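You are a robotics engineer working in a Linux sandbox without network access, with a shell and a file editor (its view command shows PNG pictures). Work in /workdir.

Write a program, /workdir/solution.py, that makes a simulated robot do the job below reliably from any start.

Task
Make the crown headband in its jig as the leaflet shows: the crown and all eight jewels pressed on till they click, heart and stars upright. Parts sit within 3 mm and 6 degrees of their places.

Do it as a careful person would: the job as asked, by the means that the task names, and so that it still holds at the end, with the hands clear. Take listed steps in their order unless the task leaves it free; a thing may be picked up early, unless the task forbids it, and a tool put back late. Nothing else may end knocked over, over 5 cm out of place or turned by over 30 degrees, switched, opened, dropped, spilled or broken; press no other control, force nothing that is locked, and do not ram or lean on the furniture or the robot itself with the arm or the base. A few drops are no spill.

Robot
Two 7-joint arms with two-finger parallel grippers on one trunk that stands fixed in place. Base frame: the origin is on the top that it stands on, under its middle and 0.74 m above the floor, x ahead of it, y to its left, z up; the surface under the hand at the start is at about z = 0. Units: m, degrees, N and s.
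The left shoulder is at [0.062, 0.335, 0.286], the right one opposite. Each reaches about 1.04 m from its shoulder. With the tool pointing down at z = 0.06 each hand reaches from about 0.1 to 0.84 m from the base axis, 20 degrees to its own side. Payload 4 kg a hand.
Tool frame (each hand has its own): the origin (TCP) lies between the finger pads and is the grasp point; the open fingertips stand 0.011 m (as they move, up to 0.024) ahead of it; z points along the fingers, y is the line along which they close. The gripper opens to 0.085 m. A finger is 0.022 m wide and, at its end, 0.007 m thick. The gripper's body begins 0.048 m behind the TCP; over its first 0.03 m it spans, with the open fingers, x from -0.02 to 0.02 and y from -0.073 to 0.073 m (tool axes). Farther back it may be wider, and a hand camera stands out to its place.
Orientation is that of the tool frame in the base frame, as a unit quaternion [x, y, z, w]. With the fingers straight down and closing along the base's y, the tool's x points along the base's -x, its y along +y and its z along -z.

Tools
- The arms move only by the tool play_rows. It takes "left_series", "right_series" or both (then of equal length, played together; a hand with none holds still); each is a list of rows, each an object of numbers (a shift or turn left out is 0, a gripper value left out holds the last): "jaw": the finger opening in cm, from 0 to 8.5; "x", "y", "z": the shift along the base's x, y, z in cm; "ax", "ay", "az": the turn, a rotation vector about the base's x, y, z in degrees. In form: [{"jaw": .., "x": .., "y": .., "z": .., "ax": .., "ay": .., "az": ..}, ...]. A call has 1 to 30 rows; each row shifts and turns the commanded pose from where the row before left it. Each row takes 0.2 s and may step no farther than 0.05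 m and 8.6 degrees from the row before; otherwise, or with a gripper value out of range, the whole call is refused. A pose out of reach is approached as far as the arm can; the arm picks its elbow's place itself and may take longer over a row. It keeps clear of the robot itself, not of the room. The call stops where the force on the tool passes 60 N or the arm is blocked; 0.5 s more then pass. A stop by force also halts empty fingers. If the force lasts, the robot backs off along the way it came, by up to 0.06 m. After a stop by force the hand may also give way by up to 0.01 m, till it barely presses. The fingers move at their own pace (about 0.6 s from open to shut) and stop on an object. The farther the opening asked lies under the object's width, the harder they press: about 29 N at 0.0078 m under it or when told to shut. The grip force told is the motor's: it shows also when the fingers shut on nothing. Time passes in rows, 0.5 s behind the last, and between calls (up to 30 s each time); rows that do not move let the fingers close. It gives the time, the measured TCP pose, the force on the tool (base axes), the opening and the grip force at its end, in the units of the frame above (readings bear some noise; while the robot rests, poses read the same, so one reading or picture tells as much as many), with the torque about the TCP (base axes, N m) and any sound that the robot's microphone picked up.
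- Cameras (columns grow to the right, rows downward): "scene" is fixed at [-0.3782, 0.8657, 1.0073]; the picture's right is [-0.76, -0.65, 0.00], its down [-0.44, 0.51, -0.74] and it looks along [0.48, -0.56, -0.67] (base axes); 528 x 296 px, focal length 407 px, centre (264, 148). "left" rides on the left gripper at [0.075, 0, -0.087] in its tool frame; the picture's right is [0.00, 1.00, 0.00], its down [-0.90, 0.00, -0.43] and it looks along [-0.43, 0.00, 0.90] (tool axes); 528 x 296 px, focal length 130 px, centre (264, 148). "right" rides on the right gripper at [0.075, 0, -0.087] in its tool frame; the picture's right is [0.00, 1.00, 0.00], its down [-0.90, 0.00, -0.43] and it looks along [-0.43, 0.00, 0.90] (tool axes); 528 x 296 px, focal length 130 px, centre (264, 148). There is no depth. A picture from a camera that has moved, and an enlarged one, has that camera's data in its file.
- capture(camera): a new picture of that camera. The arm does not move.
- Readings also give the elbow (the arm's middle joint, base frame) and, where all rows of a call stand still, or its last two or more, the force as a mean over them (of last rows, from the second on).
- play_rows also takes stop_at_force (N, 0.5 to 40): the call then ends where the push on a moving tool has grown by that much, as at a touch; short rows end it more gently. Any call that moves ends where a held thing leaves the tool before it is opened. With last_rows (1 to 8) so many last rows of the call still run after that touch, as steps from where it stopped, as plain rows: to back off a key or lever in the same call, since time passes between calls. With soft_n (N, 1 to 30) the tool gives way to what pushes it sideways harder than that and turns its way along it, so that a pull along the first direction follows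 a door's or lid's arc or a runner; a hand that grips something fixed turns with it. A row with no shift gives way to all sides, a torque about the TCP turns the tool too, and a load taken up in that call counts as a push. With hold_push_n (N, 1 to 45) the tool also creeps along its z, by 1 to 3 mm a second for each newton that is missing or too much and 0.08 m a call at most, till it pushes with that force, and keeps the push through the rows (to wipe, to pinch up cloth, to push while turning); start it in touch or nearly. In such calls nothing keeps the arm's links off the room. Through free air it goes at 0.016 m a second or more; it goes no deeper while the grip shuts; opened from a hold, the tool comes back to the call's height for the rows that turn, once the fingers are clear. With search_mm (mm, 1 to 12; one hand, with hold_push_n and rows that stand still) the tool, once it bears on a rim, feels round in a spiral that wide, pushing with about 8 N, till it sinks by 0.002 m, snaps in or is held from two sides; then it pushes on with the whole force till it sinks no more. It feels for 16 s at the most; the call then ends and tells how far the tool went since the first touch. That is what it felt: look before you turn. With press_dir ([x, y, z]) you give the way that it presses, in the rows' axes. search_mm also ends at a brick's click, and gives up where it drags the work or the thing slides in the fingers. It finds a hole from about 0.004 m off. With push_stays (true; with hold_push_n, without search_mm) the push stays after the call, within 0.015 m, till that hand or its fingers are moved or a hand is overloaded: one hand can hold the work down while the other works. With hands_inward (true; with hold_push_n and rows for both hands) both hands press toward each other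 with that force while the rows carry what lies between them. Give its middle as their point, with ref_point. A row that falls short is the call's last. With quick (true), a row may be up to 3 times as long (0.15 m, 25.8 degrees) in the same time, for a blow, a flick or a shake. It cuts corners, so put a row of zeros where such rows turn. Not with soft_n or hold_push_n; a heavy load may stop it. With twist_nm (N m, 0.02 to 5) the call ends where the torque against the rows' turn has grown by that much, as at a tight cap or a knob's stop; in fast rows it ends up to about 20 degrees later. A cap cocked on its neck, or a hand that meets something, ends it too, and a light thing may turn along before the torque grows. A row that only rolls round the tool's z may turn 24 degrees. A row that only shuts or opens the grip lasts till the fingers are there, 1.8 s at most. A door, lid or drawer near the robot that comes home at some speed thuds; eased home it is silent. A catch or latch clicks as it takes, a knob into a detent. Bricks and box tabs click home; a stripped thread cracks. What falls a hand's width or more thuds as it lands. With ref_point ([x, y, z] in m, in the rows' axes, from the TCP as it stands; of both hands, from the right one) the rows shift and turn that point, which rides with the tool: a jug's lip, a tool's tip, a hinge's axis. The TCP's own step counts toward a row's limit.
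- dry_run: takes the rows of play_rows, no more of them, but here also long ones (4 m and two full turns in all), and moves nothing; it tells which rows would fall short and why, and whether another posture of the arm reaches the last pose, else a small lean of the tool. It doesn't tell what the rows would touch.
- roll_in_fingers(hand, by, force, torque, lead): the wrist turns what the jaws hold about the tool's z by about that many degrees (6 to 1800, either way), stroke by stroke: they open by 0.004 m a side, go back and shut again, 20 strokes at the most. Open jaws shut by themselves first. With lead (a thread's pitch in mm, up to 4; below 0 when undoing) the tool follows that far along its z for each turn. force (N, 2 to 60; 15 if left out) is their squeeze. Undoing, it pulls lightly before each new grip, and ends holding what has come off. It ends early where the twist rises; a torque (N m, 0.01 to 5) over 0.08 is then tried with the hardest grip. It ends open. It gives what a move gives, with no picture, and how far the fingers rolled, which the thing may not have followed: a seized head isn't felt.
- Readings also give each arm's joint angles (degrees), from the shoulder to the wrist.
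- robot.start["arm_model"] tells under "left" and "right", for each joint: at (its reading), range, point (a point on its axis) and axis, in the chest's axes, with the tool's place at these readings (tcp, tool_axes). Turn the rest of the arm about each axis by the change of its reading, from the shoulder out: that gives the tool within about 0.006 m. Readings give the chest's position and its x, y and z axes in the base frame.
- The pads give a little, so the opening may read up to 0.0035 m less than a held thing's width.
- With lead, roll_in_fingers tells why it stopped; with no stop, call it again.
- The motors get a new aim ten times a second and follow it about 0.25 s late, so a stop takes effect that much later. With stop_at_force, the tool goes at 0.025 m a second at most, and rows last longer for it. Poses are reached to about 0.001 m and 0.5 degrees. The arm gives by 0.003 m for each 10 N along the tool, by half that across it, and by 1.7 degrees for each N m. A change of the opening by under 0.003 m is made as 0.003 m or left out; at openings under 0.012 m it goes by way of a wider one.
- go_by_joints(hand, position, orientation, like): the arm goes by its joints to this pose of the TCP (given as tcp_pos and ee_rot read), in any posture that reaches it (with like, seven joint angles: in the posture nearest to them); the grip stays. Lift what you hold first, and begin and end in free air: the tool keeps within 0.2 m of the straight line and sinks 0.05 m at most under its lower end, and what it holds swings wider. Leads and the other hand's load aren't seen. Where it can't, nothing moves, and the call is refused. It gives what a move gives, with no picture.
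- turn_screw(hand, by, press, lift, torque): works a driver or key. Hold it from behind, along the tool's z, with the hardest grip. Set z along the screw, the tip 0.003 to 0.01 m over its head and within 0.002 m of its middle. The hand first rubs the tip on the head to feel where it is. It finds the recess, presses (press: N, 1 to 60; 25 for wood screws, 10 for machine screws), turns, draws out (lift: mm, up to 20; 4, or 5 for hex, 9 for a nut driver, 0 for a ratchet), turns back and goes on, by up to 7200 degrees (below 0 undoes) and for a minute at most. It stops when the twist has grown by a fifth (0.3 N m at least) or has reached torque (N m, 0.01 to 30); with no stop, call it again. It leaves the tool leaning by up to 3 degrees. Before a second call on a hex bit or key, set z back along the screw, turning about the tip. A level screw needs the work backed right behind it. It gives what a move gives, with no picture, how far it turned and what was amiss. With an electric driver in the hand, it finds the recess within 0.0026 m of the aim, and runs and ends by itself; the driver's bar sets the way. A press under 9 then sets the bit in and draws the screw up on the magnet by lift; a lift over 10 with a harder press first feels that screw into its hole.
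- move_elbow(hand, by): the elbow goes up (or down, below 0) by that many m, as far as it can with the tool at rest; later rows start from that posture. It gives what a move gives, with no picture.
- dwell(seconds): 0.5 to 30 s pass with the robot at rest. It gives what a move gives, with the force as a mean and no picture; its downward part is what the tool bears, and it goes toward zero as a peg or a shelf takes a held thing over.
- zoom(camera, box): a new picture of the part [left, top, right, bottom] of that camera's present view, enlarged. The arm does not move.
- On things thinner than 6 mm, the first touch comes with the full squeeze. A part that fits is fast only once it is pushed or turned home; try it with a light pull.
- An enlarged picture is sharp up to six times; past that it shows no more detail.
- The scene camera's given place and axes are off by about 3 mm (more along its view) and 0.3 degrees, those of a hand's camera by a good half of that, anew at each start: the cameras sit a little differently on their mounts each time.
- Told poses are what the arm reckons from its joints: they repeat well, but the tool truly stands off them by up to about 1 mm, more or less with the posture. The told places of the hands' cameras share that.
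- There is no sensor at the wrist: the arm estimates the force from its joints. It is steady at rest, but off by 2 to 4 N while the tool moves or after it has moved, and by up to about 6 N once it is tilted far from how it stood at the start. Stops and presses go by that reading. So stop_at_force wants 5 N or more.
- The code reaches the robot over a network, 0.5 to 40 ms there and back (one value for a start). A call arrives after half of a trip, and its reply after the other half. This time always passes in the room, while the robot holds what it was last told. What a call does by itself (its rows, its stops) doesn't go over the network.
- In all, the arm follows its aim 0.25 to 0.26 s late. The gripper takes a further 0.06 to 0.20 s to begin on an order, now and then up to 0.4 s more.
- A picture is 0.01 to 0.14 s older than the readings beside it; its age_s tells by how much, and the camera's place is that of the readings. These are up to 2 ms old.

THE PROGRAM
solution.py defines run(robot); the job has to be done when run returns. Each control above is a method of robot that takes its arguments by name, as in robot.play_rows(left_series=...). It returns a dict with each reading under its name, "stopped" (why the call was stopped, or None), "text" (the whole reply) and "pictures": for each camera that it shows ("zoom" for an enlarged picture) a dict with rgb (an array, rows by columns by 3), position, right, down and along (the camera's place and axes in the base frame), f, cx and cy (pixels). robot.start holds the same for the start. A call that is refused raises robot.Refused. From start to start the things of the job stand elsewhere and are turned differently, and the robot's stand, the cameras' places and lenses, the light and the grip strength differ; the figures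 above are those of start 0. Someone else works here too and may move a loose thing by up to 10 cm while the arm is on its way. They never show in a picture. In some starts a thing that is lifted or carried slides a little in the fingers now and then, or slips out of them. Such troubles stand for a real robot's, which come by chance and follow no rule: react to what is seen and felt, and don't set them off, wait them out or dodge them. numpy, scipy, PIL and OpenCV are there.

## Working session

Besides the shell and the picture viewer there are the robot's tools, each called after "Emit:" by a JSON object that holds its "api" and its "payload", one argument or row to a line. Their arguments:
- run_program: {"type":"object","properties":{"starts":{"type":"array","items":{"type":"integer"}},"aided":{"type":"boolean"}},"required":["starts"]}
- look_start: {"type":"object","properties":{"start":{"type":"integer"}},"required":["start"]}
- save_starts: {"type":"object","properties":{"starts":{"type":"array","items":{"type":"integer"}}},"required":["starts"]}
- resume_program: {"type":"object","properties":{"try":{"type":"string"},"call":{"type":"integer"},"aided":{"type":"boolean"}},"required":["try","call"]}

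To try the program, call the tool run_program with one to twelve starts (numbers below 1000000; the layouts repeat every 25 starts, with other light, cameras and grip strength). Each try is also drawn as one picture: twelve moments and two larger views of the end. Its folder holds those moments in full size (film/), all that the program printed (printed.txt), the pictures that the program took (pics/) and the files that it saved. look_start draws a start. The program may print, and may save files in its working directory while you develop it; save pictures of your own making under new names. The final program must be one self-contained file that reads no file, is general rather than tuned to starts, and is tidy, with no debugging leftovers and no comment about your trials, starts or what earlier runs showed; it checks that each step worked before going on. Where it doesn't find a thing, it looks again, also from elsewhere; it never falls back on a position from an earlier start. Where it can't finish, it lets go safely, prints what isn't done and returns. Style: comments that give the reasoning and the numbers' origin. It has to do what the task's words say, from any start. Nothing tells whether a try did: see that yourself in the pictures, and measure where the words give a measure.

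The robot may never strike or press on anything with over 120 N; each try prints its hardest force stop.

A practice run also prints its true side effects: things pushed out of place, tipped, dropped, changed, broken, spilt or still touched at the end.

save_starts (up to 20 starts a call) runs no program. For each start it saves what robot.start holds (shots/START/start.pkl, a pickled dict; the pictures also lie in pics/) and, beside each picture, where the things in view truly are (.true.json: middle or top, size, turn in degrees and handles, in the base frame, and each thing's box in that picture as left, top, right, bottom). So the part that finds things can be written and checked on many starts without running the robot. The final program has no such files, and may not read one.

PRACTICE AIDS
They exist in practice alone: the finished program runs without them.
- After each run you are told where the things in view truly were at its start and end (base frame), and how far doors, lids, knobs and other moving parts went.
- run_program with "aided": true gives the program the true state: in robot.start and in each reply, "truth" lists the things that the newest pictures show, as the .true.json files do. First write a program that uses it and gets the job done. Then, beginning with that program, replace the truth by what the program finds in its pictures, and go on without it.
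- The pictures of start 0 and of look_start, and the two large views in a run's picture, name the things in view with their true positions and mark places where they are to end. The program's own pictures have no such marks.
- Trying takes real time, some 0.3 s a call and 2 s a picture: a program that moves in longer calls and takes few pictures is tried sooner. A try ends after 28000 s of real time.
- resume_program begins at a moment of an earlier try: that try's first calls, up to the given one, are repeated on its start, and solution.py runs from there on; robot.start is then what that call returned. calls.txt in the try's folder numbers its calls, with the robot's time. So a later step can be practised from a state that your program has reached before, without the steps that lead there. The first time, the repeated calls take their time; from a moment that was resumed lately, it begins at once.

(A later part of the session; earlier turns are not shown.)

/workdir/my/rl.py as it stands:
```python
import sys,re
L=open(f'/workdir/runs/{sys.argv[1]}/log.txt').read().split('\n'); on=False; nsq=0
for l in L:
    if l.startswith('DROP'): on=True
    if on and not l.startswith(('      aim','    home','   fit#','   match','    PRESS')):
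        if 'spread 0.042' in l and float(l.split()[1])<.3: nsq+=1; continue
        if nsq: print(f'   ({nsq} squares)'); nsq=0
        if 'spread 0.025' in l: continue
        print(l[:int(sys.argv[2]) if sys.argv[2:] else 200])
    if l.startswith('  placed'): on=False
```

```bash
cd /workdir && sed -n 331,800p src/p5_job.py
```

```text
        _, tab = search_views([view], [], lambda v: v.colour(BAND_HUE), plane, 0.16, 1.5 * MM, [BAND, TAB_CORNERS],
                              yaw_of(self.tab) + np.arange(-14, 15, 2), 5 * MM)[0]
        views = []
        for height, reaches in ((HOVER, (4, 2.5, 1.5, 1)), (NEAR, (1.5, 1))):
            arm.move(raised(tab @ CROWN_SEAT @ plan.hold, height))
            views.append(arm.look_at(tab, 0.03, 0.014))
            stages = [(r * MM, edge) for r in reaches] + [(0.6 * MM, any_edge)]
            tab, quality = fit_outline(views, tab, TAB_OUTLINE, stages, (5, 5, 0.5, 0.1, 0.1, 3))
            if quality < 0.5:
                raise Trouble("the band's tab was not made out")
        self.tab, self.measured_from = tab, (arm, arm.tool)
        arm.move(raised(arm.aim, HOVER - NEAR))

    def measure_crown(self, arm, tool):
        """Measure the crown on the jig from two heights over this tool pose; the arm ends at the upper one.

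        The band has play in the jig, so each press shifts the crown a little, and a push turns it by
        up to 5 degrees; its height and tilt stay. Returns close pictures of the jewel that was set last.
        """
        views, close = [], []
        for height in (NEAR + 0.01, HOVER):
            arm.move(raised(tool, height), opening=FULL_OPENING)
            views.append(arm.look_at(self.crown, 0.074, 0.05))
            close += [arm.look_at(self.crown @ place, 0.016, 0.016) for _, place in self.done[-1:]]
        level = flat(*self.crown[:3, 3], yaw_of(self.crown))
        leeway = (3, 3, 0.15 if self.done else 0.4, 0.1, 0.1, 3)
        fits = [fit_part(views, CROWN, level, reach * MM, leeway, self.done) for reach in (4, 9)]
        crown, quality = max(fits, key=lambda fit: fit[1] + 0.05 * (fit is fits[0]))
        if quality < 0.5:
            raise Trouble('the crown was not made out on the jig')
        self.crown, self.measured_from = crown, (arm, tool)
        return close

    def seat(self, place):
        return self.tab @ CROWN_SEAT if place is None else self.crown @ place

    def is_measured(self, kind, arm, tool):
        return bool(self.measured_from) and self.measured_from[0] is arm and (
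            kind is not CROWN or angle(self.measured_from[1], tool) < 90)

    def prepare(self, plan, place):
        """Have the seat measured by the arm that will fill it; True if the arm had to go there."""
        arm, tool = plan.arm, self.seat(place) @ plan.spin @ plan.hold
        self.take_over(arm, [plan.part @ plan.hold, tool])
        if self.is_measured(plan.kind, arm, tool):
            return False
        if place is None:
            self.measure_tab(plan)
        else:
            self.travel(arm, raised(tool, HOVER))
            self.measure_crown(arm, tool)
        return True

    # ----- picking -----

    def sight(self, plan):
        """From above the part: a new wide picture, and the part's pose fitted in a close one."""
        arm, kind = plan.arm, plan.kind
        self.views, self.emptied = [arm.look_around()], []
        view = arm.look_at(plan.part, kind.radius + 0.025, kind.radius + 0.025)
        score, part = match_part(view, kind, plan.part, 0.03, self.seated())
        if score < 0.3:
            raise Trouble('the %s is no longer where it was seen' % kind.name)
        view = arm.look_at(part, kind.radius + 0.008, kind.radius + 0.008)
        if kind is CROWN:
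            fits = [fit_part([view], kind, T, 9 * MM, (10, 10, 12, 12, 12, 6)) for T in (part, plan.part)]
        else:
            starts = [match_part(view, kind, at_height(part, z, view), 0.005)[1] for z in LEVELS]
            fits = [fit_part([view], kind, T, 2.5 * MM, (5, 5, 3, 0.3, 0.3, 10)) for T in starts]
        part, quality = max(fits, key=lambda fit: fit[1] + 0.1 * (fit is fits[0]))
        if quality < 0.4:
            raise Trouble('the %s was not made out' % kind.name)
        return part, view

    @staticmethod
    def feel_height(plan, view):
        """Pictures give a jewel's height to 3 mm only, so the open fingertips feel for what it stands on."""
        arm = plan.arm
        if arm.touch_down((plan.part @ plan.hold)[2, 3] - TIP_GAP, (2.5, 5)):
            plan.part = at_height(plan.part, lowest_corner(arm.tool, arm.opening) + SETTING, view)
        arm.move(raised(arm.aim, (plan.part @ plan.hold - arm.aim)[2, 3]))

    def pick(self, kind, rough, place):
        """Take the part. Returns the plan, with hold as the part really sits in the fingers."""
        plan = self.choose(kind, rough, self.seat(place))
        for _ in range(3):
            self.prepare(plan, place)
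            arm = plan.arm
            self.travel(arm, raised(plan.part @ plan.hold, HOVER))
            part, view = self.sight(plan)
            plan = self.choose(kind, part, self.seat(place), view if kind is CROWN else None)
            if plan.arm is arm and not self.prepare(plan, place):
                break
        if angle(arm.aim, plan.part @ plan.hold) > 20:
            self.travel(arm, raised(plan.part @ plan.hold, HOVER))
        # Two more looks, the last with the fingers round the part: it may have been moved meanwhile.
        views, tilt = [view], 10 if kind is CROWN else 0.3
        for height, reach in ((NEAR, 4 * MM), (0 if kind is CROWN else 2.5 * MM, 1.5 * MM)):
            goal = plan.part @ shift(z=height) @ plan.hold
            if height == NEAR:
                arm.move(goal, opening=plan.open)
            else:
                free = arm.move(goal, 0.005, stop_at_force=TOUCH)
                if distance(arm.tool, goal) > (3 if free else 1.5) * MM:
                    raise Trouble('something is in the way of the hand at the ' + kind.name)
            views.append(arm.look_at(plan.part, kind.radius + 0.005, kind.radius + 0.005))
            plan.part, _ = fit_part(views, kind, plan.part, reach, (5, 5, 5, tilt, tilt, 10))
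            if fit_part(views[-1:], kind, plan.part, 1 * MM, (0.3,) * 6)[1] < 0.35:
                self.views = []
                raise Trouble('the %s has moved' % kind.name)
        if kind is not CROWN:
            self.feel_height(plan, views[-1])
        goal = plan.part @ plan.hold
        if distance(arm.aim, goal) > 0.7 * MM:
            arm.move(goal, 0.002, stop_at_force=TOUCH)
        arm.grip(plan.shut)
        self.holding, self.emptied, self.gripped = plan, [hull_of(kind, plan.part)], True
        if kind is not CROWN and kind not in self.lost:
            self.vacant.append(plan.part @ shift(z=-SETTING))
        if abs(arm.opening - plan.grip.width) > 2.5 * MM:
            raise Trouble('the fingers did not close squarely on the ' + kind.name)
        plan.hold, plan.held_at = inv(plan.part) @ arm.tool, arm.opening
        self.check_hold(plan, lifted=False)
        return plan

    @staticmethod
    def check_opening(plan):
        if abs(plan.arm.opening - plan.held_at) > (4 if plan.kind is CROWN else 1.2) * MM:
            raise Trouble('the %s has slipped in the fingers, or out of them' % plan.kind.name)

    def check_hold(self, plan, lifted=True):
        """Measure how the part sits in the fingers now."""
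        arm, kind = plan.arm, plan.kind
        self.check_opening(plan)
        guess = arm.tool @ inv(plan.hold)
        if kind is CROWN:
            views = [arm.look_at(guess @ shift(x), 0.04, 0.05) for x in (-0.036, 0.036)]
            part, quality = fit_part(views, kind, guess, 4 * MM, (3,) * 6)
        else:
            # A jewel's apparent size changes with the light, so one picture gives only its line of sight.
            # On the ground its height is known; once lifted, it slides along the fingers, if at all.
            views = [arm.look_at(guess, 0.016, 0.016)]
            part, quality = fit_part(views, kind, guess, 2.5 * MM, (2, 2, 2, 0.2, 0.2, 8))
            part = onto_plane(part, guess[:3, 3], arm.tool[:3, 0] if lifted else guess[:3, 2], views[0])
        if quality < 0.35:
            raise Trouble('the %s was not made out in the fingers' % kind.name)
        plan.hold = inv(part) @ views[0].tool

    # ----- a jewel that has fallen -----

    def drag(self, kind, part, way):
        """Slide a jewel along under the shut fingertips. A push of twice the first touch would take the tray along."""
        ahead = pose(4 * MM * unit(way[:3, 3]))  # keeps the tips off what it lies against
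        if not self.bring(shift(z=tip_ahead(0)), ahead @ shift(*part[:2, 3], CARRY_Z)):
            raise Trouble('neither arm reaches the ' + kind.name)
        arm, self.views, self.lost[kind] = self.arm, [], way @ part
        arm.grip(0)
        if arm.touch_down(arm.aim[2, 3], np.arange(6, CARRY_Z / MM - 5, 1.5)):
            arm.move(way @ arm.aim, 0.003)
        arm.move(raised(arm.aim, CARRY_Z), 0.01)
        arm.grip(FULL_OPENING)

    def leaning(self, arm, spots):
        """Each (spot, lean, cost, joints) in which the tool can lean with its tips at one of these level frames."""
        crown = np.c_[apply(self.crown, CROWN_OUTLINE.points[::8]), np.full(len(CROWN_OUTLINE.points[::8]), SETTING + STONE)]
        ways = []
        for spot, lean in product(spots, TIPPING_LEANS):
            T = spot @ turn('y', lean) @ DOWN @ shift(z=-0.025)
            if (s := self.strain(arm, T)) and gap_between(arm.body(T, s[1], HAND_BALLS[2:]), crown) > 4 * MM:
                ways.append((spot, lean, s[0] + 0.1 * abs(lean) + 2 * self.penalty(T), s[1]))
        return ways

    def choose_tipping(self, kind, part):
        """A plan to take a fallen jewel, and the tool's pose in which to set it down further upright.

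        A jewel falls onto its base once it tilts by under 54 degrees, so 35 are aimed for. One that
        is upside down takes two goes. It is set on the jig's block or where a jewel was taken from.
        """
        if tilt_of(part) > 170:
            yaws = [yaw_of(part @ turn('z', a + grip.angle)) for grip in kind.grips for a in range(0, 360, kind.symmetry)]
        else:
            yaws = [np.degrees(np.arctan2(part[1, 2], part[0, 2]))]
        spots = [flat(*T[:3, 3], yaw) for T in [self.tab @ BLOCK] + self.vacant[-2:] for yaw in range(0, 360, 15)]
        downs, ways = {arm: self.leaning(arm, spots) for arm in self.arms}, []
        for yaw in {round(yaw + flip) % 360 for yaw in yaws for flip in (0, 180)}:
            frame = flat(*part[:3, 3], yaw)
            corners = apply(inv(frame) @ part, kind.solid.setting)[..., :2].reshape(-1, 2)
            grip = Grip([cv2.convexHull(np.float32(corners / MM))[:, 0]], 0)
            if not self.fingers_fit(frame, grip.width):
                continue
            for arm in self.arms:
                for _, first, cost_1, joints_1 in self.leaning(arm, [frame]):
                    left = {last: tilt_of(turn('y', last - first) @ inv(frame) @ part) for last in TIPPING_LEANS}
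                    ways += [(cost_1 + cost_2 + 1.5 * max(35, left[last]) + np.abs(joints_1 - joints_2).sum() / 80,
                              arm, frame, grip, first, spot, last) for spot, last, cost_2, joints_2 in downs[arm]]
        for _, arm, frame, grip, first, spot, last in sorted(ways, key=lambda way: way[0]):
            hold = tool_on_fallen(kind, part, grip, first, last)
            down = spot @ turn('y', last - first) @ hold
            if self.strain(arm, frame @ hold) and self.strain(arm, down):
                self.plan = Plan(kind, arm, grip, hold, frame, None)
                return self.plan, down
        raise Trouble('neither arm can take the fallen ' + kind.name)

    def tip_up(self, kind, part, view):
        """Take a fallen jewel with a leaning hand and set it down with the hand leaning the other way."""
        plan, down = self.choose_tipping(kind, part)
        self.tried.append(down)
        arm, height = plan.arm, kind.solid.height(part)
        self.take_over(arm, [plan.part @ plan.hold, down])
        self.travel(arm, raised(plan.part @ plan.hold, 0.05))
        score, seen, second = self.match_fallen(kind, [T for T in kind.solid.rests if tilt_of(inv(part) @ T) < 25], part)
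        if score < 0.25:
            raise Trouble('the fallen %s was not made out' % kind.name)
        # It may lie on the table, the tray, the jig or the crown: two lines of sight tell which, and touch the rest.
        plan.part[:3, 3] = seen[:3, 3]
        plan.part = at_height(plan.part, np.clip(crossing([(part, view), (seen, second)])[2], height, 0.03 + height), second)
        goal = plan.part @ plan.hold
        goal = raised(goal, plan.part[2, 3] - height - lowest_corner(goal, plan.open))  # the tips on the ground
        arm.move(raised(goal, 0.025), opening=plan.open)
        if arm.touch_down(goal[2, 3], np.arange(-20, (plan.part[2, 3] - height) / MM + 5, 2.5)):
            plan.part = at_height(plan.part, lowest_corner(arm.tool, arm.opening) + height, second)
        arm.move(raised(arm.aim, (plan.part @ plan.hold - arm.aim)[2, 3] + 1 * MM))
        arm.move(plan.part @ plan.hold, 0.003, stop_at_force=TOUCH)
        arm.grip(plan.shut)
        self.holding, self.gripped, plan.held_at = plan, True, arm.opening
        if abs(arm.opening - plan.grip.width) > 4 * MM:
            raise Trouble('the fingers did not close on the fallen ' + kind.name)
        arm.move(raised(arm.aim, CARRY_Z + 0.01), 0.01)
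        # Whichever is lower will touch first: the jewel or a corner of the fingertips.
        middle = down @ inv(plan.hold)
        lowest = min(middle[2, 3] - kind.solid.height(middle @ inv(plan.part) @ part), lowest_corner(down, plan.grip.width))
        down = raised(down, middle[2, 3] - lowest)
        self.travel(arm, raised(down, CARRY_Z), plan.hand())
        arm.move(raised(down, 5 * MM), 0.008, stop_at_force=TOUCH)
        arm.touch_down(down[2, 3], np.arange(-1.5, 7, 1.5))
        arm.move(raised(arm.aim, (arm.tool - arm.aim)[2, 3]))
        arm.grip(plan.open)
        self.holding, self.views, self.lost[kind] = None, [], middle
        arm.move(raised(arm.aim, CARRY_Z), 0.006)
        arm.grip(FULL_OPENING)

    # ----- setting -----

    @staticmethod
    def line_up(arm, home):
        """Come down over home; returns the aim that gets there. The joints stick by up to a millimetre."""
        aim = home
        for height in (11, 9, 7.5, 6.5):
            arm.move(raised(aim, height * MM), 0.003)
            miss = (home - arm.tool)[:3, 3] * (1, 1, 0)
            if np.linalg.norm(miss) < 0.25 * MM:
                break
            aim = pose(0.8 * miss) @ aim
        return aim

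    @staticmethod
    def press(arm, home, entered):
        """Push down toward home till it clicks; returns how far over home the tool came to rest.

        The arm is a spring of 1.4 to 3 N/mm, so aiming deeper raises the push. A part that is held
        up higher than entered has missed, and a firm push would only tip it in the fingers.
        """
        idle, start = arm.force[2], max(-3, (home - arm.aim)[2, 3] / MM)
        for depth in np.r_[start:3:1.5, 3:30:2.5] * MM:
            arm.move(raised(home, -depth), 0.0015)
            rest = (arm.tool - home)[2, 3]
            if arm.clicked or arm.force[2] - idle > FIRM or (rest > entered and rest + depth > 2.5 * MM):
                break
        # Ease off, or the tool would plunge to its aim when the fingers let go.
        arm.move(raised(home, rest), 0.005)
        return rest

    def push_on_top(self, arm, spot):
        """A part that has entered but gave way in the grip is pushed home with the shut fingertips."""
        # If the tool leans by 3 degrees or more, the lower edge of the tips has to do the pushing.
        edge = np.clip(20 * arm.aim[2, 0], -1, 1) * (PAD_WIDTH / 2 - 1 * MM)
        home = pose(spot, arm.aim[:3, :3]) @ shift(edge, 0, -tip_ahead(0))
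        arm.move(raised(arm.aim, 0.035), 0.01)
        arm.grip(0)
        arm.move(raised(home, 0.01), 0.01)
        self.press(arm, home, np.inf)

    def place(self, plan, place):
        """Carry the part to its seat, press it home and let go."""
        arm, kind = plan.arm, plan.kind
        seat = self.seat(place) @ plan.spin
        height = CARRY_Z + kind.thick + (PEGS if kind is CROWN else 0)
        arm.move(raised(arm.aim, max(0.02, height - plan.part[2, 3])), 0.01)
        self.check_opening(plan)
        self.travel(arm, raised(seat @ plan.hold, height - seat[2, 3]), plan.hand())
        # A pin has entered once it is over half way in. After a miss, the felt height of its top tells that better.
        pin = PEGS if kind is CROWN else STUD
        entered, misses, arm.clicked = 0.45 * pin, [], False
        for offset in SEARCH:
            arm.move(raised(seat @ plan.hold, 0.016), 0.008)
            self.check_hold(plan)
            rest = self.press(arm, self.line_up(arm, seat @ plan.hold @ shift(*offset * MM)), entered)
            self.measured_from = None
            if arm.clicked or rest < entered:
                break
            misses.append(rest)
            entered = max(misses) - 0.4 * pin
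        else:
            raise Trouble('the %s does not go into its place' % kind.name)
        arm.grip(plan.open)
        self.holding = None
        for _ in range(2):
            if not arm.clicked:
                self.push_on_top(arm, apply(seat, BETWEEN_PEGS if kind is CROWN else (0, 0, STONE)))
        if not arm.clicked:
            self.views = []
            raise Trouble('the %s did not click' % kind.name)
        if place is None:
            self.crown = seat
        else:
            self.done.append((kind, place))

    def inspect(self, plan, place):
        """Rise from a part that has clicked and see that it sits in its place."""
        arm, kind, tool = plan.arm, plan.kind, plan.arm.aim
        arm.move(raised(tool, 0.016), 0.008)
        close = self.measure_crown(arm, tool)
        if place is None:
            seat, part = self.seat(place), self.crown
        else:
            seat = self.seat(place) @ plan.spin
            if match_part(close[0], kind, seat, 0.005)[0] < 0.3:
                self.done.pop()
                raise Trouble('the %s is not on the crown' % kind.name)
            part, _ = fit_part(close, kind, seat, 2.5 * MM, (3, 3, 0.5, 0.2, 0.2, 8))
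        if distance(part, seat) > 3 * MM or (kind.symmetry > 36 and angle(part, seat) > 6):
            print('The %s has clicked, but does not look straight.' % kind.name)

    def let_go(self):
        """After trouble: set down what is held where it was taken, open the fingers and rise."""
        arm, plan, self.holding = self.arm, self.holding, None
        if plan and arm.opening > plan.grip.width - 6 * MM:
            goal = plan.part @ plan.hold
            if distance(arm.aim, goal) > 0.01:
                arm.move(arm.lifted(arm.aim, goal[2, 3] + CARRY_Z), 0.01)
                try:
                    self.travel(arm, raised(goal, CARRY_Z), plan.hand())
                except (Trouble, self.robot.Refused):
                    goal = raised(arm.aim, goal[2, 3] - arm.aim[2, 3])
                arm.move(raised(goal, -1 * MM), 0.005, stop_at_force=TOUCH)
        if plan:
            arm.grip(plan.open)
            self.views = []
        arm.move(arm.lifted(arm.aim, 0.12), 0.01)
        arm.grip(FULL_OPENING)

    def attach(self, kind, place):
        """Put one part on, trying again after trouble; returns whether it is on."""
        last_seen, self.tried, count, searches, way = self.tab, [], len(self.done), 0, None
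        for attempt in range(ATTEMPTS):
            self.plan, self.gripped = None, False
            try:
                part, view = self.locate(kind, last_seen, attempt > 0)
                if part is None:
                    searches += 1
                    raise Trouble('no %s is to be seen' % kind.name)
                last_seen = part
                # A jewel that can't be dragged any further is tried where it is.
                way = way_out(view, kind, part, kind.radius + 14 * MM) if view and way is None else None
                if way is not None:
                    self.drag(kind, part, way)
                elif tilt_of(part) > 45:
                    self.tip_up(kind, part, view)
                else:
                    plan = self.pick(kind, part, place)
                    self.place(plan, place)
                    self.inspect(plan, place)
            except (Trouble, self.robot.Refused) as trouble:
                print('Trouble:', trouble)
                if self.gripped and kind is not CROWN:
                    self.lost[kind] = self.arm.tool
                if self.plan:
                    self.tried.append(self.plan.part @ self.plan.hold)
                self.let_go()
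            if self.crown is not None if place is None else len(self.done) > count:
                return True
            if searches == 2:
                break
        return False


def run(robot):
    job = Job(robot)
    to_do = [(CROWN, None)] + [(kind, shift(x * MM, y * MM, SETTING)) for kind, (x, y) in STEPS]
    try:
        job.survey()
        while to_do and job.attach(*to_do[0]):
            to_do.pop(0)
    except (Trouble, robot.Refused) as trouble:
        print('Trouble:', trouble)
    job.arm.move(job.arm.lifted(job.arm.aim, 0.18))
    if to_do:
        print('Not done:', ', '.join(kind.name for kind, _ in to_do))
    else:
        print('The crown and all eight jewels have clicked into their places.')
```

```bash
cd /workdir && cat src/p3_vision.py
```

```text
# ---------------------------------------------------------------------------------------------
# Pictures
# ---------------------------------------------------------------------------------------------

WIDTH, HEIGHT = 528, 296
# The hand camera's nominal frame (right, down, along) in the tool frame.
CAMERA = pose((0.075, 0, -0.087), unit(np.array([[0, 1, 0], [-0.903, 0, -0.43], [-0.43, 0, 0.903]])).T)


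def told_frame(picture):
    u, _, v = np.linalg.svd(np.c_[picture['right'], picture['down'], picture['along']])
    return pose(picture['position'], u @ v)


def white_balance(rgb):
    """Gains that make the table and walls grey; they fill most of a wide picture."""
    pixels = rgb.reshape(-1, 3).astype(np.float32)
    top = pixels.max(axis=1)
    plain = (top > 60) & (top < 245) & (top - pixels.min(axis=1) < 0.25 * top)
    if plain.sum() < 500:
        return np.ones(3, np.float32)
    return 1 / np.median(pixels[plain] / pixels[plain].mean(axis=1, keepdims=True), axis=0)


def ramp(x, zero, one):
    return np.clip((x - zero) / (one - zero), 0, 1)


class View:
    """A picture and the frame of its camera. For a hand camera, also the tool's pose and opening."""

    def __init__(self, picture, frame, gains, tool=None, opening=None):
        self.frame, self.tool, self.opening = frame, tool, opening
        self.f, self.centre = picture['f'], np.array([picture['cx'], picture['cy']])
        self.rgb = picture['rgb'].astype(np.float32) * gains
        self.glare = ramp(picture['rgb'][..., :2].min(axis=2).astype(np.float32), 225, 245)
        self.clipped = ramp(picture['rgb'].max(axis=2).astype(np.float32), 238, 250)
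        self.hue, saturation, self.value = cv2.split(cv2.cvtColor(cv2.GaussianBlur(self.rgb, (0, 0), 0.7),
                                                                  cv2.COLOR_RGB2HSV))
        # Near black, grain alone would give a strong colour.
        self.saturation = saturation * self.value / (self.value + 8)

    @property
    def eye(self):
        return self.frame[:3, 3]

    def project(self, points):
        p = (np.asarray(points) - self.eye) @ self.frame[:3, :3]
        return self.centre + self.f * p[..., :2] / np.maximum(p[..., 2:], 1e-3)

    def inside(self, uv, border=2):
        return ((uv > border) & (uv < np.array(self.rgb.shape[1::-1]) - border)).all(axis=-1)

    def sample(self, image, uv, border=cv2.BORDER_CONSTANT):
        uv = (uv - 0.5).astype(np.float32)  # a pixel's middle lies at +0.5
        return cv2.remap(image, uv[..., 0], uv[..., 1], cv2.INTER_LINEAR, borderMode=border)

    def colour(self, hue):
        """0 to 1: how far each pixel has this clear hue. The greys and the wood have none.

        Overexposure pales a colour and moves its hue on, away from the nearest of red, green and
        blue; purple is allowed 12 degrees, or it would meet pink. A glint within a colour counts too.
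        """
        drift = min(wrap(hue, 120), 12) * self.clipped / 2
        off = np.abs(wrap(self.hue - hue - drift)) - np.abs(drift)
        share = ramp(off, 24, 12) * ramp(self.saturation * (1 + 0.4 * self.clipped), 0.18, 0.38)
        return np.maximum(share, ndimage.binary_fill_holes(share > 0.3) & (share <= 0.3))

    def wood(self):
        return ramp(np.abs(self.hue - 32), 22, 12) * ramp(self.saturation, 0.18, 0.3)

    def gold(self):
        """Gold has the wood's hue but twice its saturation; where it mirrors a lamp it burns out."""
        deep = ramp(np.abs(self.hue - 42), 26, 16) * ramp(self.saturation, 0.52, 0.66)
        burnt = self.glare * (0.6 + 0.4 * ramp(self.saturation, 0.1, 0.25))
        return np.maximum(deep, burnt).astype(np.float32)


# ---------------------------------------------------------------------------------------------
# Finding things roughly
# ---------------------------------------------------------------------------------------------

def plan_grid(plane, half, step):
    """Points on a square in a frame's xy plane; columns run along its x and rows along its y."""
    ticks = np.arange(-round(half / step), round(half / step) + 1) * step
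    x, y = np.meshgrid(ticks, ticks)
    return apply(plane, np.dstack([x, y, 0 * x]))


def stencil(polygons, yaw, step, rim):
    """A kernel that gives the mean inside the shape less the mean in a rim around it."""
    reach = int((max(np.linalg.norm(p, axis=1).max() for p in polygons) * MM + rim) / step) + 2
    fine = np.zeros((3 * (2 * reach + 1),) * 2, np.uint8)
    for p in polygons:
        corners = (p @ turn('z', yaw)[:2, :2].T * MM / step + reach) * 3 + 1
        cv2.fillPoly(fine, [np.round(corners * 16).astype(np.int32)], 1, shift=4)
    around = (fine == 0) & (cv2.distanceTransform(1 - fine, cv2.DIST_L2, 3) < 3 * rim / step)
    kernel = fine / fine.sum() - around / around.sum()
    return cv2.resize(kernel.astype(np.float32), None, fx=1 / 3, fy=1 / 3, interpolation=cv2.INTER_AREA) * 9


def match_shape(plan, plane, step, polygons, yaws, rim, count=1, apart=0.015):
    """The best places of a shape in a map sampled on plan_grid: a list of (score, pose)."""
    scores = np.array([cv2.filter2D(plan, -1, stencil(polygons, yaw, step, rim), borderType=cv2.BORDER_CONSTANT)
                       for yaw in yaws])
    best, middle, found = scores.max(axis=0), len(plan) // 2, []
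    for _ in range(count):
        row, col = np.unravel_index(best.argmax(), best.shape)
        yaw = yaws[scores[:, row, col].argmax()]
        found.append((float(best[row, col]), plane @ flat((col - middle) * step, (row - middle) * step, 0, yaw)))
        cv2.circle(best, (int(col), int(row)), int(apart / step), -1, -1)
    return found


def on_leaflet(spots):
    return apply(turn('x', LEAFLET_SLOPE), np.c_[np.array(spots) * MM, np.zeros(len(spots))])


def find_tab(views):
    """The tab's pose, roughly, or None. The leaflet draws the band too, but only the real one lies on wood."""
    plane, step = shift(0.3, 0, TAB_Z), 3 * MM
    grid, plan = plan_grid(plane, 0.55, step), 0
    for view in views:
        uv = view.project(grid)
        wood = cv2.GaussianBlur(view.sample(view.wood(), uv), (0, 0), 0.015 / step)
        plan = plan + view.sample(view.colour(BAND_HUE), uv) * ramp(wood, 0.15, 0.45) / len(views)
    (score, tab), (rival, _) = match_shape(plan, plane, step, [BAND, TAB_CORNERS], np.arange(0, 360, 6), 6 * MM, 2, 0.1)
    return tab if score > max(0.12, 1.6 * rival) else None


def find_leaflet(views, tab):
    """The leaflet's pose, or None: where its coloured spots fall on colour and its blank ones on white.

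    It stands behind the jig and faces it.
    """
    spots = on_leaflet(LEAFLET_COLOURED + LEAFLET_BLANK)
    count, ground = len(LEAFLET_COLOURED), tab @ shift(z=-TAB_Z)
    maps = [(ndimage.gaussian_filter(ramp(v.saturation, 0.12, 0.35), 2),
             ndimage.gaussian_filter(ramp(v.saturation, 0.3, 0.12) * ramp(v.value, 60, 130), 2)) for v in views]

    def search(xs, ys, yaws):
        places = np.array([(x, y, 0) for x in xs for y in ys])
        results = []
        for yaw in yaws:
            points = apply(ground, places[:, None] + apply(turn('z', yaw), spots))
            normal = (ground @ turn('z', yaw) @ turn('x', LEAFLET_SLOPE))[:3, 2]
            score = 0
            for view, (coloured, blank) in zip(views, maps):
                uv = view.project(points)
                facing = ramp(unit(view.eye - points.mean(axis=1)) @ normal, 0.15, 0.4)
                score = score + facing * (view.sample(coloured, uv[:, :count]).mean(axis=1)
                                          * view.sample(blank, uv[:, count:]).mean(axis=1))
            results.append((score.max(), *places[score.argmax(), :2], yaw))
        return max(results)

    _, x, y, yaw = search(np.arange(-0.25, 0.25, 0.007), np.arange(0.05, 0.3, 0.007), np.arange(-36, 37, 3))
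    around = np.linspace(-0.008, 0.008, 9)
    score, x, y, yaw = search(x + around, y + around, yaw + np.arange(-3, 4))
    return ground @ flat(x, y, 0, yaw) if score > 0.25 else None


def leaflet_face(leaflet):
    """Many points, because a part of the leaflet may lie behind a camera."""
    top = LEAFLET_HEIGHT / np.tan(np.radians(LEAFLET_SLOPE))
    return apply(leaflet, [(x * LEAFLET_HALF_WIDTH, s * top, s * LEAFLET_HEIGHT)
                           for x in np.linspace(-1, 1, 15) for s in np.linspace(0, 1, 12)])


def hull_of(kind, T):
    """Points a little outside a part at T."""
    return np.concatenate([apply(T, kind.outline.points[::3] + 3 * MM * kind.outline.outward[::3] + (0, 0, z))
                           for z in (-kind.thick, STONE)])


def without(view, solids):
    """A picture mask that leaves out these convex solids, each given by points."""
    mask = np.ones(view.value.shape, np.float32)
    for points in solids:
        points = points[(points - view.eye) @ view.frame[:3, 2] > 0.02]
        if len(points) > 2:
            cv2.fillConvexPoly(mask, cv2.convexHull(view.project(points).clip(-5000, 5000).astype(np.int32)), 0)
    return mask


def search_views(views, ignored, feature, plane, half, step, polygons, yaws, rim, count=1):
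    """match_shape in each of the views, without the ignored solids; the best (score, pose) come first."""
    grid, found = plan_grid(plane, half, step), []
    for view in views:
        plan = view.sample(feature(view).astype(np.float32) * without(view, ignored), view.project(grid))
        found += match_shape(plan, plane, step, polygons, yaws, rim, count)
    return sorted(found, key=lambda f: -f[0])


# ---------------------------------------------------------------------------------------------
# Measuring things by their edges
# ---------------------------------------------------------------------------------------------

def find_edges(view, T, outline, reach, strength):
    """Look across each edge point of the outline at pose T, up to reach pixels to either side.

    strength turns colour profiles (inside to outside) into edge strengths. Returns the edge's
    place in the picture, the outward direction there, and whether an edge was found.
    """
    points = apply(T, outline.points)
    uv = view.project(points)
    along = unit(view.project(points + 1e-4 * outline.along @ T[:3, :3].T) - uv)
    across = np.c_[along[:, 1], -along[:, 0]]
    outward = view.project(points + 1e-4 * outline.outward @ T[:3, :3].T) - uv
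    across *= np.sign((outward * across).sum(axis=1))[:, None]
    step, pad = 0.25, 10
    offsets = np.arange(-round(reach / step) - pad, round(reach / step) + pad + 1) * step
    line = uv[:, None] + offsets[:, None] * across[:, None]
    profile = sum(view.sample(view.rgb, line + side * along[:, None], cv2.BORDER_REPLICATE) for side in (-1, 0, 1)) / 3
    s = strength(profile)
    peak = s[:, pad:-pad].argmax(axis=1) + pad
    before, top, after = (s[np.arange(len(s)), peak + k] for k in (-1, 0, 1))
    offset = offsets[peak] + step * 0.5 * (before - after) / np.minimum(before - 2 * top + after, -1e-6)
    # 1.5 grey levels a pixel is about the most that grain alone gives after this smoothing.
    found = (top >= before) & (top >= after) & (top > 1.5) & view.inside(uv, 3)
    return uv + np.where(found, offset, 0)[:, None] * across, across, found


def slope(profile):
    """Change per pixel along profiles that are sampled four times a pixel."""
    return 4 * ndimage.gaussian_filter1d(profile, 3, axis=1, order=1)


def any_edge(profile):
    return np.linalg.norm(slope(profile), axis=2)


def gold_edge(profile):
    """Where gold ends. It tells gold from wood, but lies up to two pixels toward the darker side."""
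    red, blue = profile[..., 0], profile[..., 2]
    return -200 * slope((red - blue) / (red + blue + 20))


def hue_edge(hue):
    """Where a hue ends; blind to the white glints on the rims."""
    axis = cv2.cvtColor(np.float32([[[hue, 1, 1]]]), cv2.COLOR_HSV2RGB)[0, 0]
    axis = unit(axis - axis.mean())
    return lambda profile: -slope(profile @ axis)


def fit_outline(views, T, outline, stages, leeway, usable=None):
    """Move pose T till the outline lies on the edges in all views.

    stages: (reach in m, strength) from coarse to fine. leeway: how far T is expected to be off,
    in mm along and degrees about its own axes. usable(view, T): which points can be seen.
    Returns the pose and the share of the usable points that have an edge within 0.35 mm.
    """
    scale = np.r_[np.array(leeway[:3]) * MM, np.radians(leeway[3:])]
    x = np.zeros(6)
    for reach, strength in stages:
        now, seen, total = T @ nudge(x * scale), [], 0
        for view in views:
            keep = view.inside(view.project(apply(now, outline.points)), 3)
            if usable:
                keep &= usable(view, now)
            if keep.sum() < 5:
                continue
            part = outline.where(keep)
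            per_metre = view.f / max(0.02, (now[:3, 3] - view.eye) @ view.frame[:3, 2])
            uv, across, found = find_edges(view, now, part, max(1.5, reach * per_metre), strength)
            seen.append((view, part.points[found], uv[found], across[found] / per_metre))
            total += keep.sum()
        if sum(len(s[1]) for s in seen) < 12:
            return T, 0.0

        def misses(x):
            at = T @ nudge(x * scale)
            return np.concatenate([((v.project(apply(at, p)) - uv) * across).sum(axis=1) for v, p, uv, across in seen])

        # Neighbouring points err together, so all of them count as about 25 independent ones.
        noise, weight = max(0.12 * MM, reach / 5), 25 / sum(len(s[1]) for s in seen)

        def residuals(x):
            r = misses(x) / noise
            return np.r_[np.sign(r) * np.sqrt(weight * np.log1p(r * r)), x * min(1.0, 0.12 * MM / noise) ** 0.5]

        x = least_squares(residuals, x, method='lm', max_nfev=120).x
    return T @ nudge(x * scale), float((np.abs(misses(x)) < 0.35 * MM).sum() / total)


def hidden_by_hand(view, points):
    """Which points a finger covers: the line of sight passes its 22 mm width beside the gap."""
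    eye, p = apply(inv(view.tool), view.eye), apply(inv(view.tool), points)
    near, far = (eye + np.clip((x - eye[0]) / np.minimum(p[:, :1] - eye[0], -1e-6), 0, 1) * (p - eye)
                 for x in (0.012, -0.012))
    beside = np.maximum(np.abs(near[:, 1]), np.abs(far[:, 1])) > view.opening / 2 - 1 * MM
    return (p[:, 0] < 0.012) & (near[:, 2] < tip_ahead(view.opening) + 1.5 * MM) & beside


def colour_map(kind):
    return View.gold if kind is CROWN else lambda view: view.colour(kind.hue)


def match_part(view, kind, guess, spread, ignored=()):
    """The best (score, pose) of a part within about spread of the guess, at any turn."""
    step, rim = (2 * MM, 8 * MM) if kind is CROWN else (0.7 * MM, 3 * MM)
    return search_views([view], ignored, colour_map(kind), guess @ turn('z', -yaw_of(guess)), kind.radius + spread, step,
                        kind.polygons, np.arange(0, kind.symmetry, 6), rim)[0]


def onto_plane(T, point, normal, view):
    """T moved along the line of sight till it lies in this plane."""
    sight = T[:3, 3] - view.eye
    return pose(sight * ((point - T[:3, 3]) @ normal) / (sight @ normal)) @ T


def at_height(T, z, view):
    return onto_plane(T, np.array([0, 0, z]), np.array([0, 0, 1]), view)


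def hidden_by_jewels(view, T, points, jewels):
    """Which points of the crown at T lie behind one of its jewels, each taken as a round post."""
    eye, hidden = apply(inv(T), view.eye), np.zeros(len(points), bool)
    for kind, place in jewels:
        for height in (0.5 * SETTING, SETTING, SETTING + STONE):
            passing = points + (eye - points) * height / eye[2]
            hidden |= np.linalg.norm(passing[:, :2] - place[:2, 3], axis=1) < kind.radius + 0.7 * MM
    return hidden


def fit_part(views, kind, guess, reach, leeway, jewels=()):
    """fit_outline for a part whose edges lie within reach of the guess."""
    def usable(view, T):
        points = apply(T, kind.outline.points)
        facing = (unit(view.eye - points) * (kind.outline.outward @ T[:3, :3].T)).sum(axis=1)
        # Where the camera sees the crown's side, gold meets gold. A stone's far facets, seen at a
        # grazing angle, mirror what lies behind them. Neither edge can be trusted.
        trusted = facing < 0.07 if kind is CROWN else facing > -0.28
        return trusted & ~hidden_by_hand(view, points) & ~hidden_by_jewels(view, T, kind.outline.points, jewels)

    reaches = [r * MM for r in (9, 6, 4, 2.5, 1.5, 1.0, 0.7, 0.7) if r * MM <= reach]
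    if kind is CROWN:
        stages = [(r, gold_edge if r > 2 * MM else any_edge) for r in reaches]
    else:
        stages = [(r, hue_edge(kind.hue)) for r in reaches]
    return fit_outline(views, guess, kind.outline, stages, leeway, usable)


def silhouette(layers, size):
    """The mask of a solid between two polygons, which are given in pixels."""
    mask, (a, b) = np.zeros((size, size), np.uint8), np.round(layers * 16).astype(np.int32)
    for face in [a, b] + [np.array([a[i - 1], a[i], b[i], b[i - 1]]) for i in range(len(a))]:
        cv2.fillPoly(mask, [face], 1, shift=4)
    return mask > 0


def match_solid(view, kind, rests, guess, spread, ignored):
    """The best (score, pose) of a jewel within spread of the guess and at its height, turned like one of the rests.

    Upside down it shows no colour, so the score is mostly how well the picture's edges run along
    its own: 0.4 to 0.8 on a jewel, up to 0.4 on the jig's bolts, and under 0.3 elsewhere.
    """
    solid, step, reach = kind.solid, 0.4 * MM, 40
    sight = guess[:3, 3] - view.eye
    far, right = np.linalg.norm(sight), unit(np.cross(view.frame[:3, 1], sight))
    plane = pose(guess[:3, 3], np.c_[right, np.cross(sight / far, right), sight / far])
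    uv = view.project(plan_grid(plane, spread + reach * step, step))
    patch = view.sample(view.rgb, uv, cv2.BORDER_REPLICATE)
    gradient = sum(way * ndimage.gaussian_filter(patch, (0.8, 0.8, 0), order=order)
                   for way, order in ((1, (0, 1, 0)), (1j, (1, 0, 0))))
    # Squaring doubles a direction's angle, so it no longer matters which side of an edge is the lighter.
    edges = (gradient ** 2).mean(axis=2) / ((np.abs(gradient) ** 2).mean(axis=2) + 3 ** 2)
    edges = ndimage.gaussian_filter(edges * view.sample(without(view, ignored), uv), 0.9)
    hues = {other: view.sample(view.colour(other.hue).astype(np.float32), uv) for other in JEWELS}
    coloured = np.max(list(hues.values()), axis=0)
    wood = view.sample(view.wood().astype(np.float32), uv)
    # The stone has the jewel's hue and the setting none. Its sides may mirror the wood, but an upturned base can't.
    maps = np.float32([edges.real, edges.imag, 0.75 * hues[kind] - 0.5 * coloured - 0.15, -0.5 * coloured, -0.4 * wood])
    found = []
    for rest in rests:
        T = inv(plane) @ pose(guess[:3, 3]) @ rest

        def pixels(points):
            p = apply(T, points)
            return reach + p[..., :2] * far / (far + p[..., 2:]) / step

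        shown = np.max(np.dot(solid.faces, -T[2, :3]), axis=0) > 0.1
        at = pixels(solid.points[shown])
        along = (pixels(solid.points[shown] + MM * solid.along[shown]) - at) @ (1, 1j)
        kernel = np.zeros((2 * reach + 1,) * 2, complex)
        np.add.at(kernel, tuple(np.round(at[:, ::-1]).astype(int).T), -along ** 2 / (np.abs(along) + 1e-9) / np.abs(along).sum())
        stone, setting = (silhouette(pixels(layers), len(kernel)) for layers in (solid.stone, solid.setting))
        stone, setting = (stone, setting & ~stone) if T[2, 2] < 0 else (stone & ~setting, setting)
        masks = [stone, setting] + [silhouette(pixels(solid.setting[[0, 0]]), len(kernel))] * int(tilt_of(rest) > 170)
        kernels = [kernel.real, kernel.imag] + [mask / (mask.sum() + 60) for mask in masks]  # a sliver counts less
        scores = sum(cv2.filter2D(m, -1, np.float32(k)) for m, k in zip(maps, kernels))[reach:-reach, reach:-reach]
        row, col = np.subtract(np.unravel_index(scores.argmax(), scores.shape), len(scores) // 2)
        found.append((float(scores.max()), pose(apply(plane, (col * step, row * step, 0))) @ rest))
    score, T = max(found, key=lambda f: f[0])
    return score, at_height(T, guess[2, 3], view)


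def way_out(view, kind, part, room):
    """The shift that gives a jewel more room among the edges round it; None if it has this much, or can't gain."""
    middle = 55
    uv = view.project(plan_grid(shift(*part[:3, 3]), middle * MM, MM))
    patch = view.sample(cv2.GaussianBlur(view.rgb, (0, 0), 1.5), uv, cv2.BORDER_REPLICATE)
    # The limit is a change of 12 % a millimetre, which shadows and the wood's grain stay under.
    edges = cv2.Canny(np.uint8(70 * np.log(1 + patch.clip(0, 300) / 10)), 67, 67, L2gradient=True)
    own = apply(part, np.r_[kind.solid.setting, kind.solid.stone].reshape(-1, 3))
    edges = (edges > 0) & (ndimage.distance_transform_edt(view.sample(without(view, [own]), uv)) > 3)
    free = np.minimum(ndimage.distance_transform_edt(~edges) * MM, room + 6 * MM)
    now, best, most = free[middle, middle], None, 3 * MM
    for way in np.concatenate([ring(length, 24) for length in (10, 15, 20, 25, 30)]):
        path = free[tuple(np.linspace(middle, middle + way[::-1], 15).round().astype(int).T)]
        if now < room and path.min() > min(now, kind.radius) - 2 * MM and path[-1] - now > most:
            best, most = shift(*way * MM), path[-1] - now + 0.5 * MM
    return best


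def crossing(sightings):
    """The point nearest to the lines of sight to these (pose, view)."""
    sights = [unit(T[:3, 3] - view.eye) for T, view in sightings]
    across = [np.eye(3) - np.outer(sight, sight) for sight in sights]
    return np.linalg.solve(sum(across), sum(a @ view.eye for a, (_, view) in zip(across, sightings)))


def pad_outline(half_gap):
    """Edges of the open finger pads as the hand's camera sees them, in the tool frame.

    They come from a joint fit to many cameras' pictures. Each edge's outward direction points
    from its darker to its lighter side: the pad is black, its flank grey, the room lighter.
    """
    edges = [((11, 2.5, 7.0), (11, 5.5, 7.0), (0, 0, 1), 5),  # the flank's tip
             ((11, 6.65, -24), (11, 6.65, 0), (0, -1, 0), 14),  # the flank's outer edge
             ((11, 1.54, -24), (11, 1.54, 5), (0, 1, 0), 14),  # the flank's inner edge
             ((11, 2.5, -26.9), (11, 6.0, -26.9), (0, 0, 1), 5),  # the flank's root
             ((-11, 0.09, -20), (-11, 0.09, 3), (-1, 0, 0), 12),  # the pad's far edge
             ((-5, 0, 10.4), (5, 0, 10.4), (0, 0, 1), 8)]  # the pad's tip
    points, along, outward = [], [], []
    for side in ([1, 1, 1], [1, -1, 1]):
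        for a, b, lighter, count in edges:
            points += list((np.linspace(a, b, count) * MM + [0, half_gap, 0]) * side)
            along += [unit(np.subtract(b, a) * side)] * count
            outward += [np.multiply(lighter, side)] * count
    return Outline(points, along, outward)


def calibrate_mount(picture, opening):
    """The camera's true frame in the tool frame, from a picture of the open fingers, and the fit's quality."""
    view, pads = View(picture, CAMERA, np.ones(3, np.float32)), pad_outline(opening / 2)
    # The mount is off by 1.5 mm or so: try shifts up to four times that for contrast across the edges.
    grey = cv2.GaussianBlur(view.rgb.mean(axis=2), (0, 0), 1)
    ticks = np.arange(-6, 6.1, 0.5) * MM
    shifts = np.array([(x, y, z) for x in ticks for y in ticks for z in ticks])
    light, dark = (view.sample(grey, view.project(shifts[:, None] + pads.points + side * 0.8 * MM * pads.outward))
                   for side in (1, -1))
    start = pose(shifts[(light - dark).clip(-15, 15).sum(axis=1).argmax()])
    stages = [(reach * MM, lambda profile: slope(profile.mean(axis=2))) for reach in (1.2, 0.8, 0.5, 0.5)]
    T, quality = fit_outline([view], start, pads, stages, (10, 10, 10, 0.6, 0.6, 0.6))
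    return inv(T) @ CAMERA, quality
```

```bash
cd /workdir && cat my/dbg.py; echo ------; cat my/drop2.py; echo ------; cat my/rs.sh my/sub.py my/hh.sh; ls; ls runs 2>/dev/null | tail -5
```

```text
# ---- debugging wrappers (not part of the final program) ----
import pickle, sys, time
np.set_printoptions(suppress=True, linewidth=200, precision=2)
NOISE = ('left_', 'right_', 'chest', 't:', 'left joints', 'right joints', 'head pan', 'hardest press', 'stops so far')
LOG = open('log.txt', 'w'); FITS = []
def P(*a): print(*a, file=LOG, flush=True)
def show(T): return f"{(T[:3,3]*1000).round(1)} yaw {yaw_of(T):.1f} tilt {min(tilt_of(T),180-tilt_of(T)):.1f}"
def diff(A, B):
    D = inv(B) @ A
    return f"{(D[:3,3]*1000).round(2)} {Rotation.from_matrix(D[:3,:3]).as_rotvec(degrees=True).round(2)}"
def slim(v): return dict(rgb=(v.rgb.clip(0, 255) + .5).astype(np.uint8), frame=v.frame, tool=v.tool, opening=v.opening, f=v.f, centre=v.centre)
_fit = fit_part
def fit_part(views, kind, guess, reach, leeway, *a):
    T, q = _fit(views, kind, guess, reach, leeway, *a); who = sys._getframe(1).f_code.co_name
    P(f'   fit#{len(FITS)} {who} {kind.name[:6]} n={len(views)} q={q:.2f} d={diff(T, guess)} | {show(T)}')
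    for v in views:
        if not hasattr(v, 'slim'): v.slim = slim(v)
    FITS.append((who, kind.name, [v.slim for v in views], guess, reach, leeway, T, q))
    return T, q
_match = match_part
def match_part(view, kind, guess, spread, *a):
    s, T = _match(view, kind, guess, spread, *a); P(f'   match {s:.2f} {show(T)}'); return s, T
_play = Arm.play
def play(self, rows, **o):
    ok = _play(self, rows, **o); t = self.reply['text']
    who = sys._getframe(2).f_code.co_name
    if who == 'press': P(f'      aim {self.aim[2,3]*1000:.1f} at {(self.tool[:3,3]*1000).round(1)} F {self.force} w {self.opening*1000:.1f}', 'SNAP' if 'heard' in t else '')
    extra = [l for l in t.split('\n') if not l.startswith(NOISE) and 'heard: snap' != l.strip()]
    if extra or (who != 'press' and 'heard' in t): P('   !!', who, self.reply['t'], [l[:150] for l in t.split('\n') if not l.startswith(NOISE)])
    return ok
Arm.play = play
def _wrap(name, fmt):
    f = getattr(Job, name)
    def g(self, *a, **k):
        try: r = f(self, *a, **k)
        except Exception as e:
            if name in ('pick', 'place', 'locate', 'survey', 'let_go', 'inspect', 'tip_up'): P(' TROUBLE', name, repr(e)[:200], f"t={self.arm.reply['t']}")
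            raise
        P(fmt(self, r, *a)); return r
    setattr(Job, name, g)
_wrap('survey', lambda s, r: f'survey leaflet {show(s.leaflet)} tab {show(s.tab)} mounts {[diff(a.mount, CAMERA) for a in s.arms]}')
_wrap('locate', lambda s, r, k, *a: f'== {k.name} t={s.arm.reply["t"]} {None if r[0] is None else show(r[0])} {f"TILT {tilt_of(r[0]):.0f}" if r[1] else ""}')
_wo = way_out
def way_out(view, kind, part, room):
    w = _wo(view, kind, part, room); P(f'  way#{len(FITS)} room {room*1000:.0f}', None if w is None else (w[:2, 3] * 1000).round())
    FITS.append(('way', kind.name, [slim(view)], part, room, None, w, 0)); return w
_wrap('drag', lambda s, r, *a: f'  dragged t={s.arm.reply["t"]}')
_td = Arm.touch_down
def touch_down(self, *a):
    f = self.force[2]; r = _td(self, *a); P(f'   touch {r} tips {lowest_corner(self.tool, self.opening)*1000:.1f} F {self.force[2]-f:.1f}'); return r
Arm.touch_down = touch_down
_wrap('choose_tipping', lambda s, r, *a: f'  tipping {r[0].arm.side} w {r[0].grip.width*1000:.1f} take {show(r[0].part @ r[0].hold)} down {show(r[1])}')
_wrap('tip_up', lambda s, r, *a: f'  tipped part {show(s.plan.part)} held {s.plan.held_at*1000:.1f} t={s.arm.reply["t"]}')
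_ms = match_solid
def match_solid(view, kind, rests, guess, spread, *a):
    s, T = _ms(view, kind, rests, guess, spread, *a); P(f'   solid#{len(FITS)} {s:.2f} {(T[:3,3]*1000).round(1)} tilt {tilt_of(T):.0f} spread {spread}')
    FITS.append(('solid', kind.name, [slim(view)], guess, spread, a, T, s)); return s, T
_wrap('choose', lambda s, r, *a: f'  plan {r.arm.side} across {r.kind.grips.index(r.grip)} tool {show(r.part @ r.hold)} spin {yaw_of(r.spin):.0f} gap {[round(s.room.clearance(r.arm.body(T, r.arm.joints_for(T))) * 1000) for T in (r.part @ r.hold, a[2] @ r.spin @ r.hold)]}')
_wrap('measure_tab', lambda s, r, *a: f'  tab {show(s.tab)}')
_wrap('pick', lambda s, r, *a: f'  picked w {r.arm.opening*1000:.1f}/{r.grip.width*1000:.1f} grip {r.arm.reply[r.arm.side + "_grip_force"]}')
_wrap('place', lambda s, r, *a: f'  placed t={s.arm.reply["t"]}')
_wrap('let_go', lambda s, r, *a: f'  let go')
_swing = Arm.swing_to
def swing_to(self, goal):
    go = self.robot.go_by_joints
    def spy(**k):
        r = go(**k)
        if r['stopped'] or 'heard' in r['text']: P('   !! swing', r['t'], r[self.side + '_tcp_pos'], [l[:150] for l in r['text'].split('\n') if not l.startswith(NOISE)])
        return r
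    class R:
        def __getattr__(s, n): return spy if n == 'go_by_joints' else getattr(real, n)
    real, self.robot = self.robot, R()
    try: return _swing(self, goal)
    finally: self.robot = real
Arm.swing_to = swing_to
_press = Job.press
_line = Job.line_up; HOME = [None]
def line_up(arm, home):
    HOME[0] = home; return _line(arm, home)
def press(arm, aim, *a):
    home = HOME[0] if HOME[0] is not None else arm.tool; HOME[0] = None
    P(f'    home {(home[:3,3]*1000).round(1)} q {arm.joints}'); r = _press(arm, aim, *a); P(f'    PRESS {arm.clicked} {((arm.tool-home)[:3,3]*1000).round(1)}'); return r
Job.press = staticmethod(press); Job.line_up = staticmethod(line_up)
_feel = Job.feel_height
def feel_height(plan, view):
    z = plan.part[2, 3]; _feel(plan, view); P(f'   felt {plan.part[2,3]*1000:.1f} (seen {z*1000:.1f}) tool over goal {(plan.arm.tool - plan.part @ plan.hold)[2,3]*1000:.1f}')
Job.feel_height = staticmethod(feel_height)
_run = run
def run(robot):
    try: _run(robot)
    finally: pickle.dump(FITS, open('fits.pkl', 'wb'))
------

# ---- practice harness: let jewels fall from the fingers during the carry ----
RNG = [None]; DROPPED = set()
_travel = Job.travel
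def truth_of(job, kind):
    out = []
    for side in ('left', 'right'):
        r = job.robot.capture(camera=side); tr = r.get('truth', []); tr = tr['things'] if isinstance(tr, dict) else tr
        out += [(tuple(t['centre']), t['tilt']) for t in tr if kind.name in t['name']]
    return sorted(set(out))
def travel(self, arm, goal, hand=HAND_BALLS):
    if RNG[0] is None: RNG[0] = np.random.default_rng(int(self.robot.start['pictures']['left']['rgb'].sum()) % 100000 + SEED)
    rng, plan = RNG[0], self.holding
    if plan and plan.kind is not CROWN and plan.spin is not None and len(self.done) not in DROPPED:
        DROPPED.add(len(self.done))
        if rng.uniform() < PDROP:
            T = arm.aim.copy(); T[:2, 3] += rng.uniform(0, 0.9) * (goal - T)[:2, 3]; T[2, 3] += rng.uniform(0, 0.01)
            for lean in rng.permutation([-25, 25]).tolist() + [0]:
                if (s := self.strain(arm, T @ turn('y', lean))) and s[0] < 20: T = T @ turn('y', lean); break
            _travel(self, arm, T, hand)
            arm.play([{'jaw': 4.0, 'x': float(rng.uniform(-.6, .6)), 'y': float(rng.uniform(-.6, .6))}] * 2); arm.aim = arm.tool
            arm.grip(plan.shut); P('DROP at', show(arm.tool), truth_of(self, plan.kind))
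            raise Trouble('the hand was stopped on its way')
    return _travel(self, arm, goal, hand)
Job.travel = travel
_tip = Job.tip_up
def tip_up(self, kind, *a):
    P('  TRUTH before', truth_of(self, kind))
    try: return _tip(self, kind, *a)
    finally: P('  TRUTH after', truth_of(self, kind))
Job.tip_up = tip_up
_drag = Job.drag
def drag(self, *a):
    try: return _drag(self, *a)
    finally: P('  TRUTH after drag', truth_of(self, KIND[0]))
Job.drag = drag
KIND = [None]; _att = Job.attach
def attach(self, kind, place):
    KIND[0] = kind; return _att(self, kind, place)
Job.attach = attach
_sw2 = Arm.swing_to
def swing_to(self, goal):
    try: return _sw2(self, goal)
    except self.robot.Refused:
        q0, q1 = self.joints.copy(), self.joints_for(goal); qs = np.linspace(q0, q1, 21); pts = np.array([self.tool_at(q)[:3, 3] for q in qs])
        P('  REFUSED', self.side, q0.round(), q1.round(), 'z', (pts[[0, -1], 2] * 1000).round(), 'sag', round((min(pts[0, 2], pts[-1, 2]) - pts[:, 2].min()) * 1000),
          'bulge', round(np.linalg.norm(pts - np.linspace(pts[0], pts[-1], 21), axis=1).max() * 1000), 'w', self.opening)
        res = []
        for X in [goal] + [self.tool_at(q) for q in qs[[5, 10, 15]]] + [goal]:
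            try: res.append(None if self.joints_for(X) is None else _sw2(self, X))
            except self.robot.Refused: res.append('R')
            if res == [True]: break
        P('  REFUSED again, quarters', res)
        if res[-1] is not True: raise
        return True
Arm.swing_to = swing_to
SEED, PDROP = 0, 0.5
------
cd /workdir; for r in "$@"; do echo "=== $r"; python3 my/rl.py $r 150 | grep -v "spread 0.042\|squares)\|TRUTH before\|let go\|  plan \|picked\|felt\|solid#\|TROUBLE place Trouble('the hand was st" | sed 's/  */ /g; s/ round jewel//; s/yaw [-0-9.]* tilt [0-9.]* TILT/TILT/' ; done
def sub(f,*pairs):
    s=open(f).read()
    for a,b in pairs:
        assert s.count(a)==1,(s.count(a),a)
        s=s.replace(a,b)
    open(f,'w').write(s)
export OMP_NUM_THREADS=1; cd /workdir; (python3 my/h.py $1 $(seq 0 12) > /tmp/h0 2>&1 & python3 my/h.py $1 $(seq 13 24) > /tmp/h1 2>&1; wait); cat /tmp/h0 /tmp/h1
__pycache__
build.sh
my
pics
runs
shots
solution.py
src
src_v24
start0
031_start12
032_start12
032_start13
032_start20
032_start5
```

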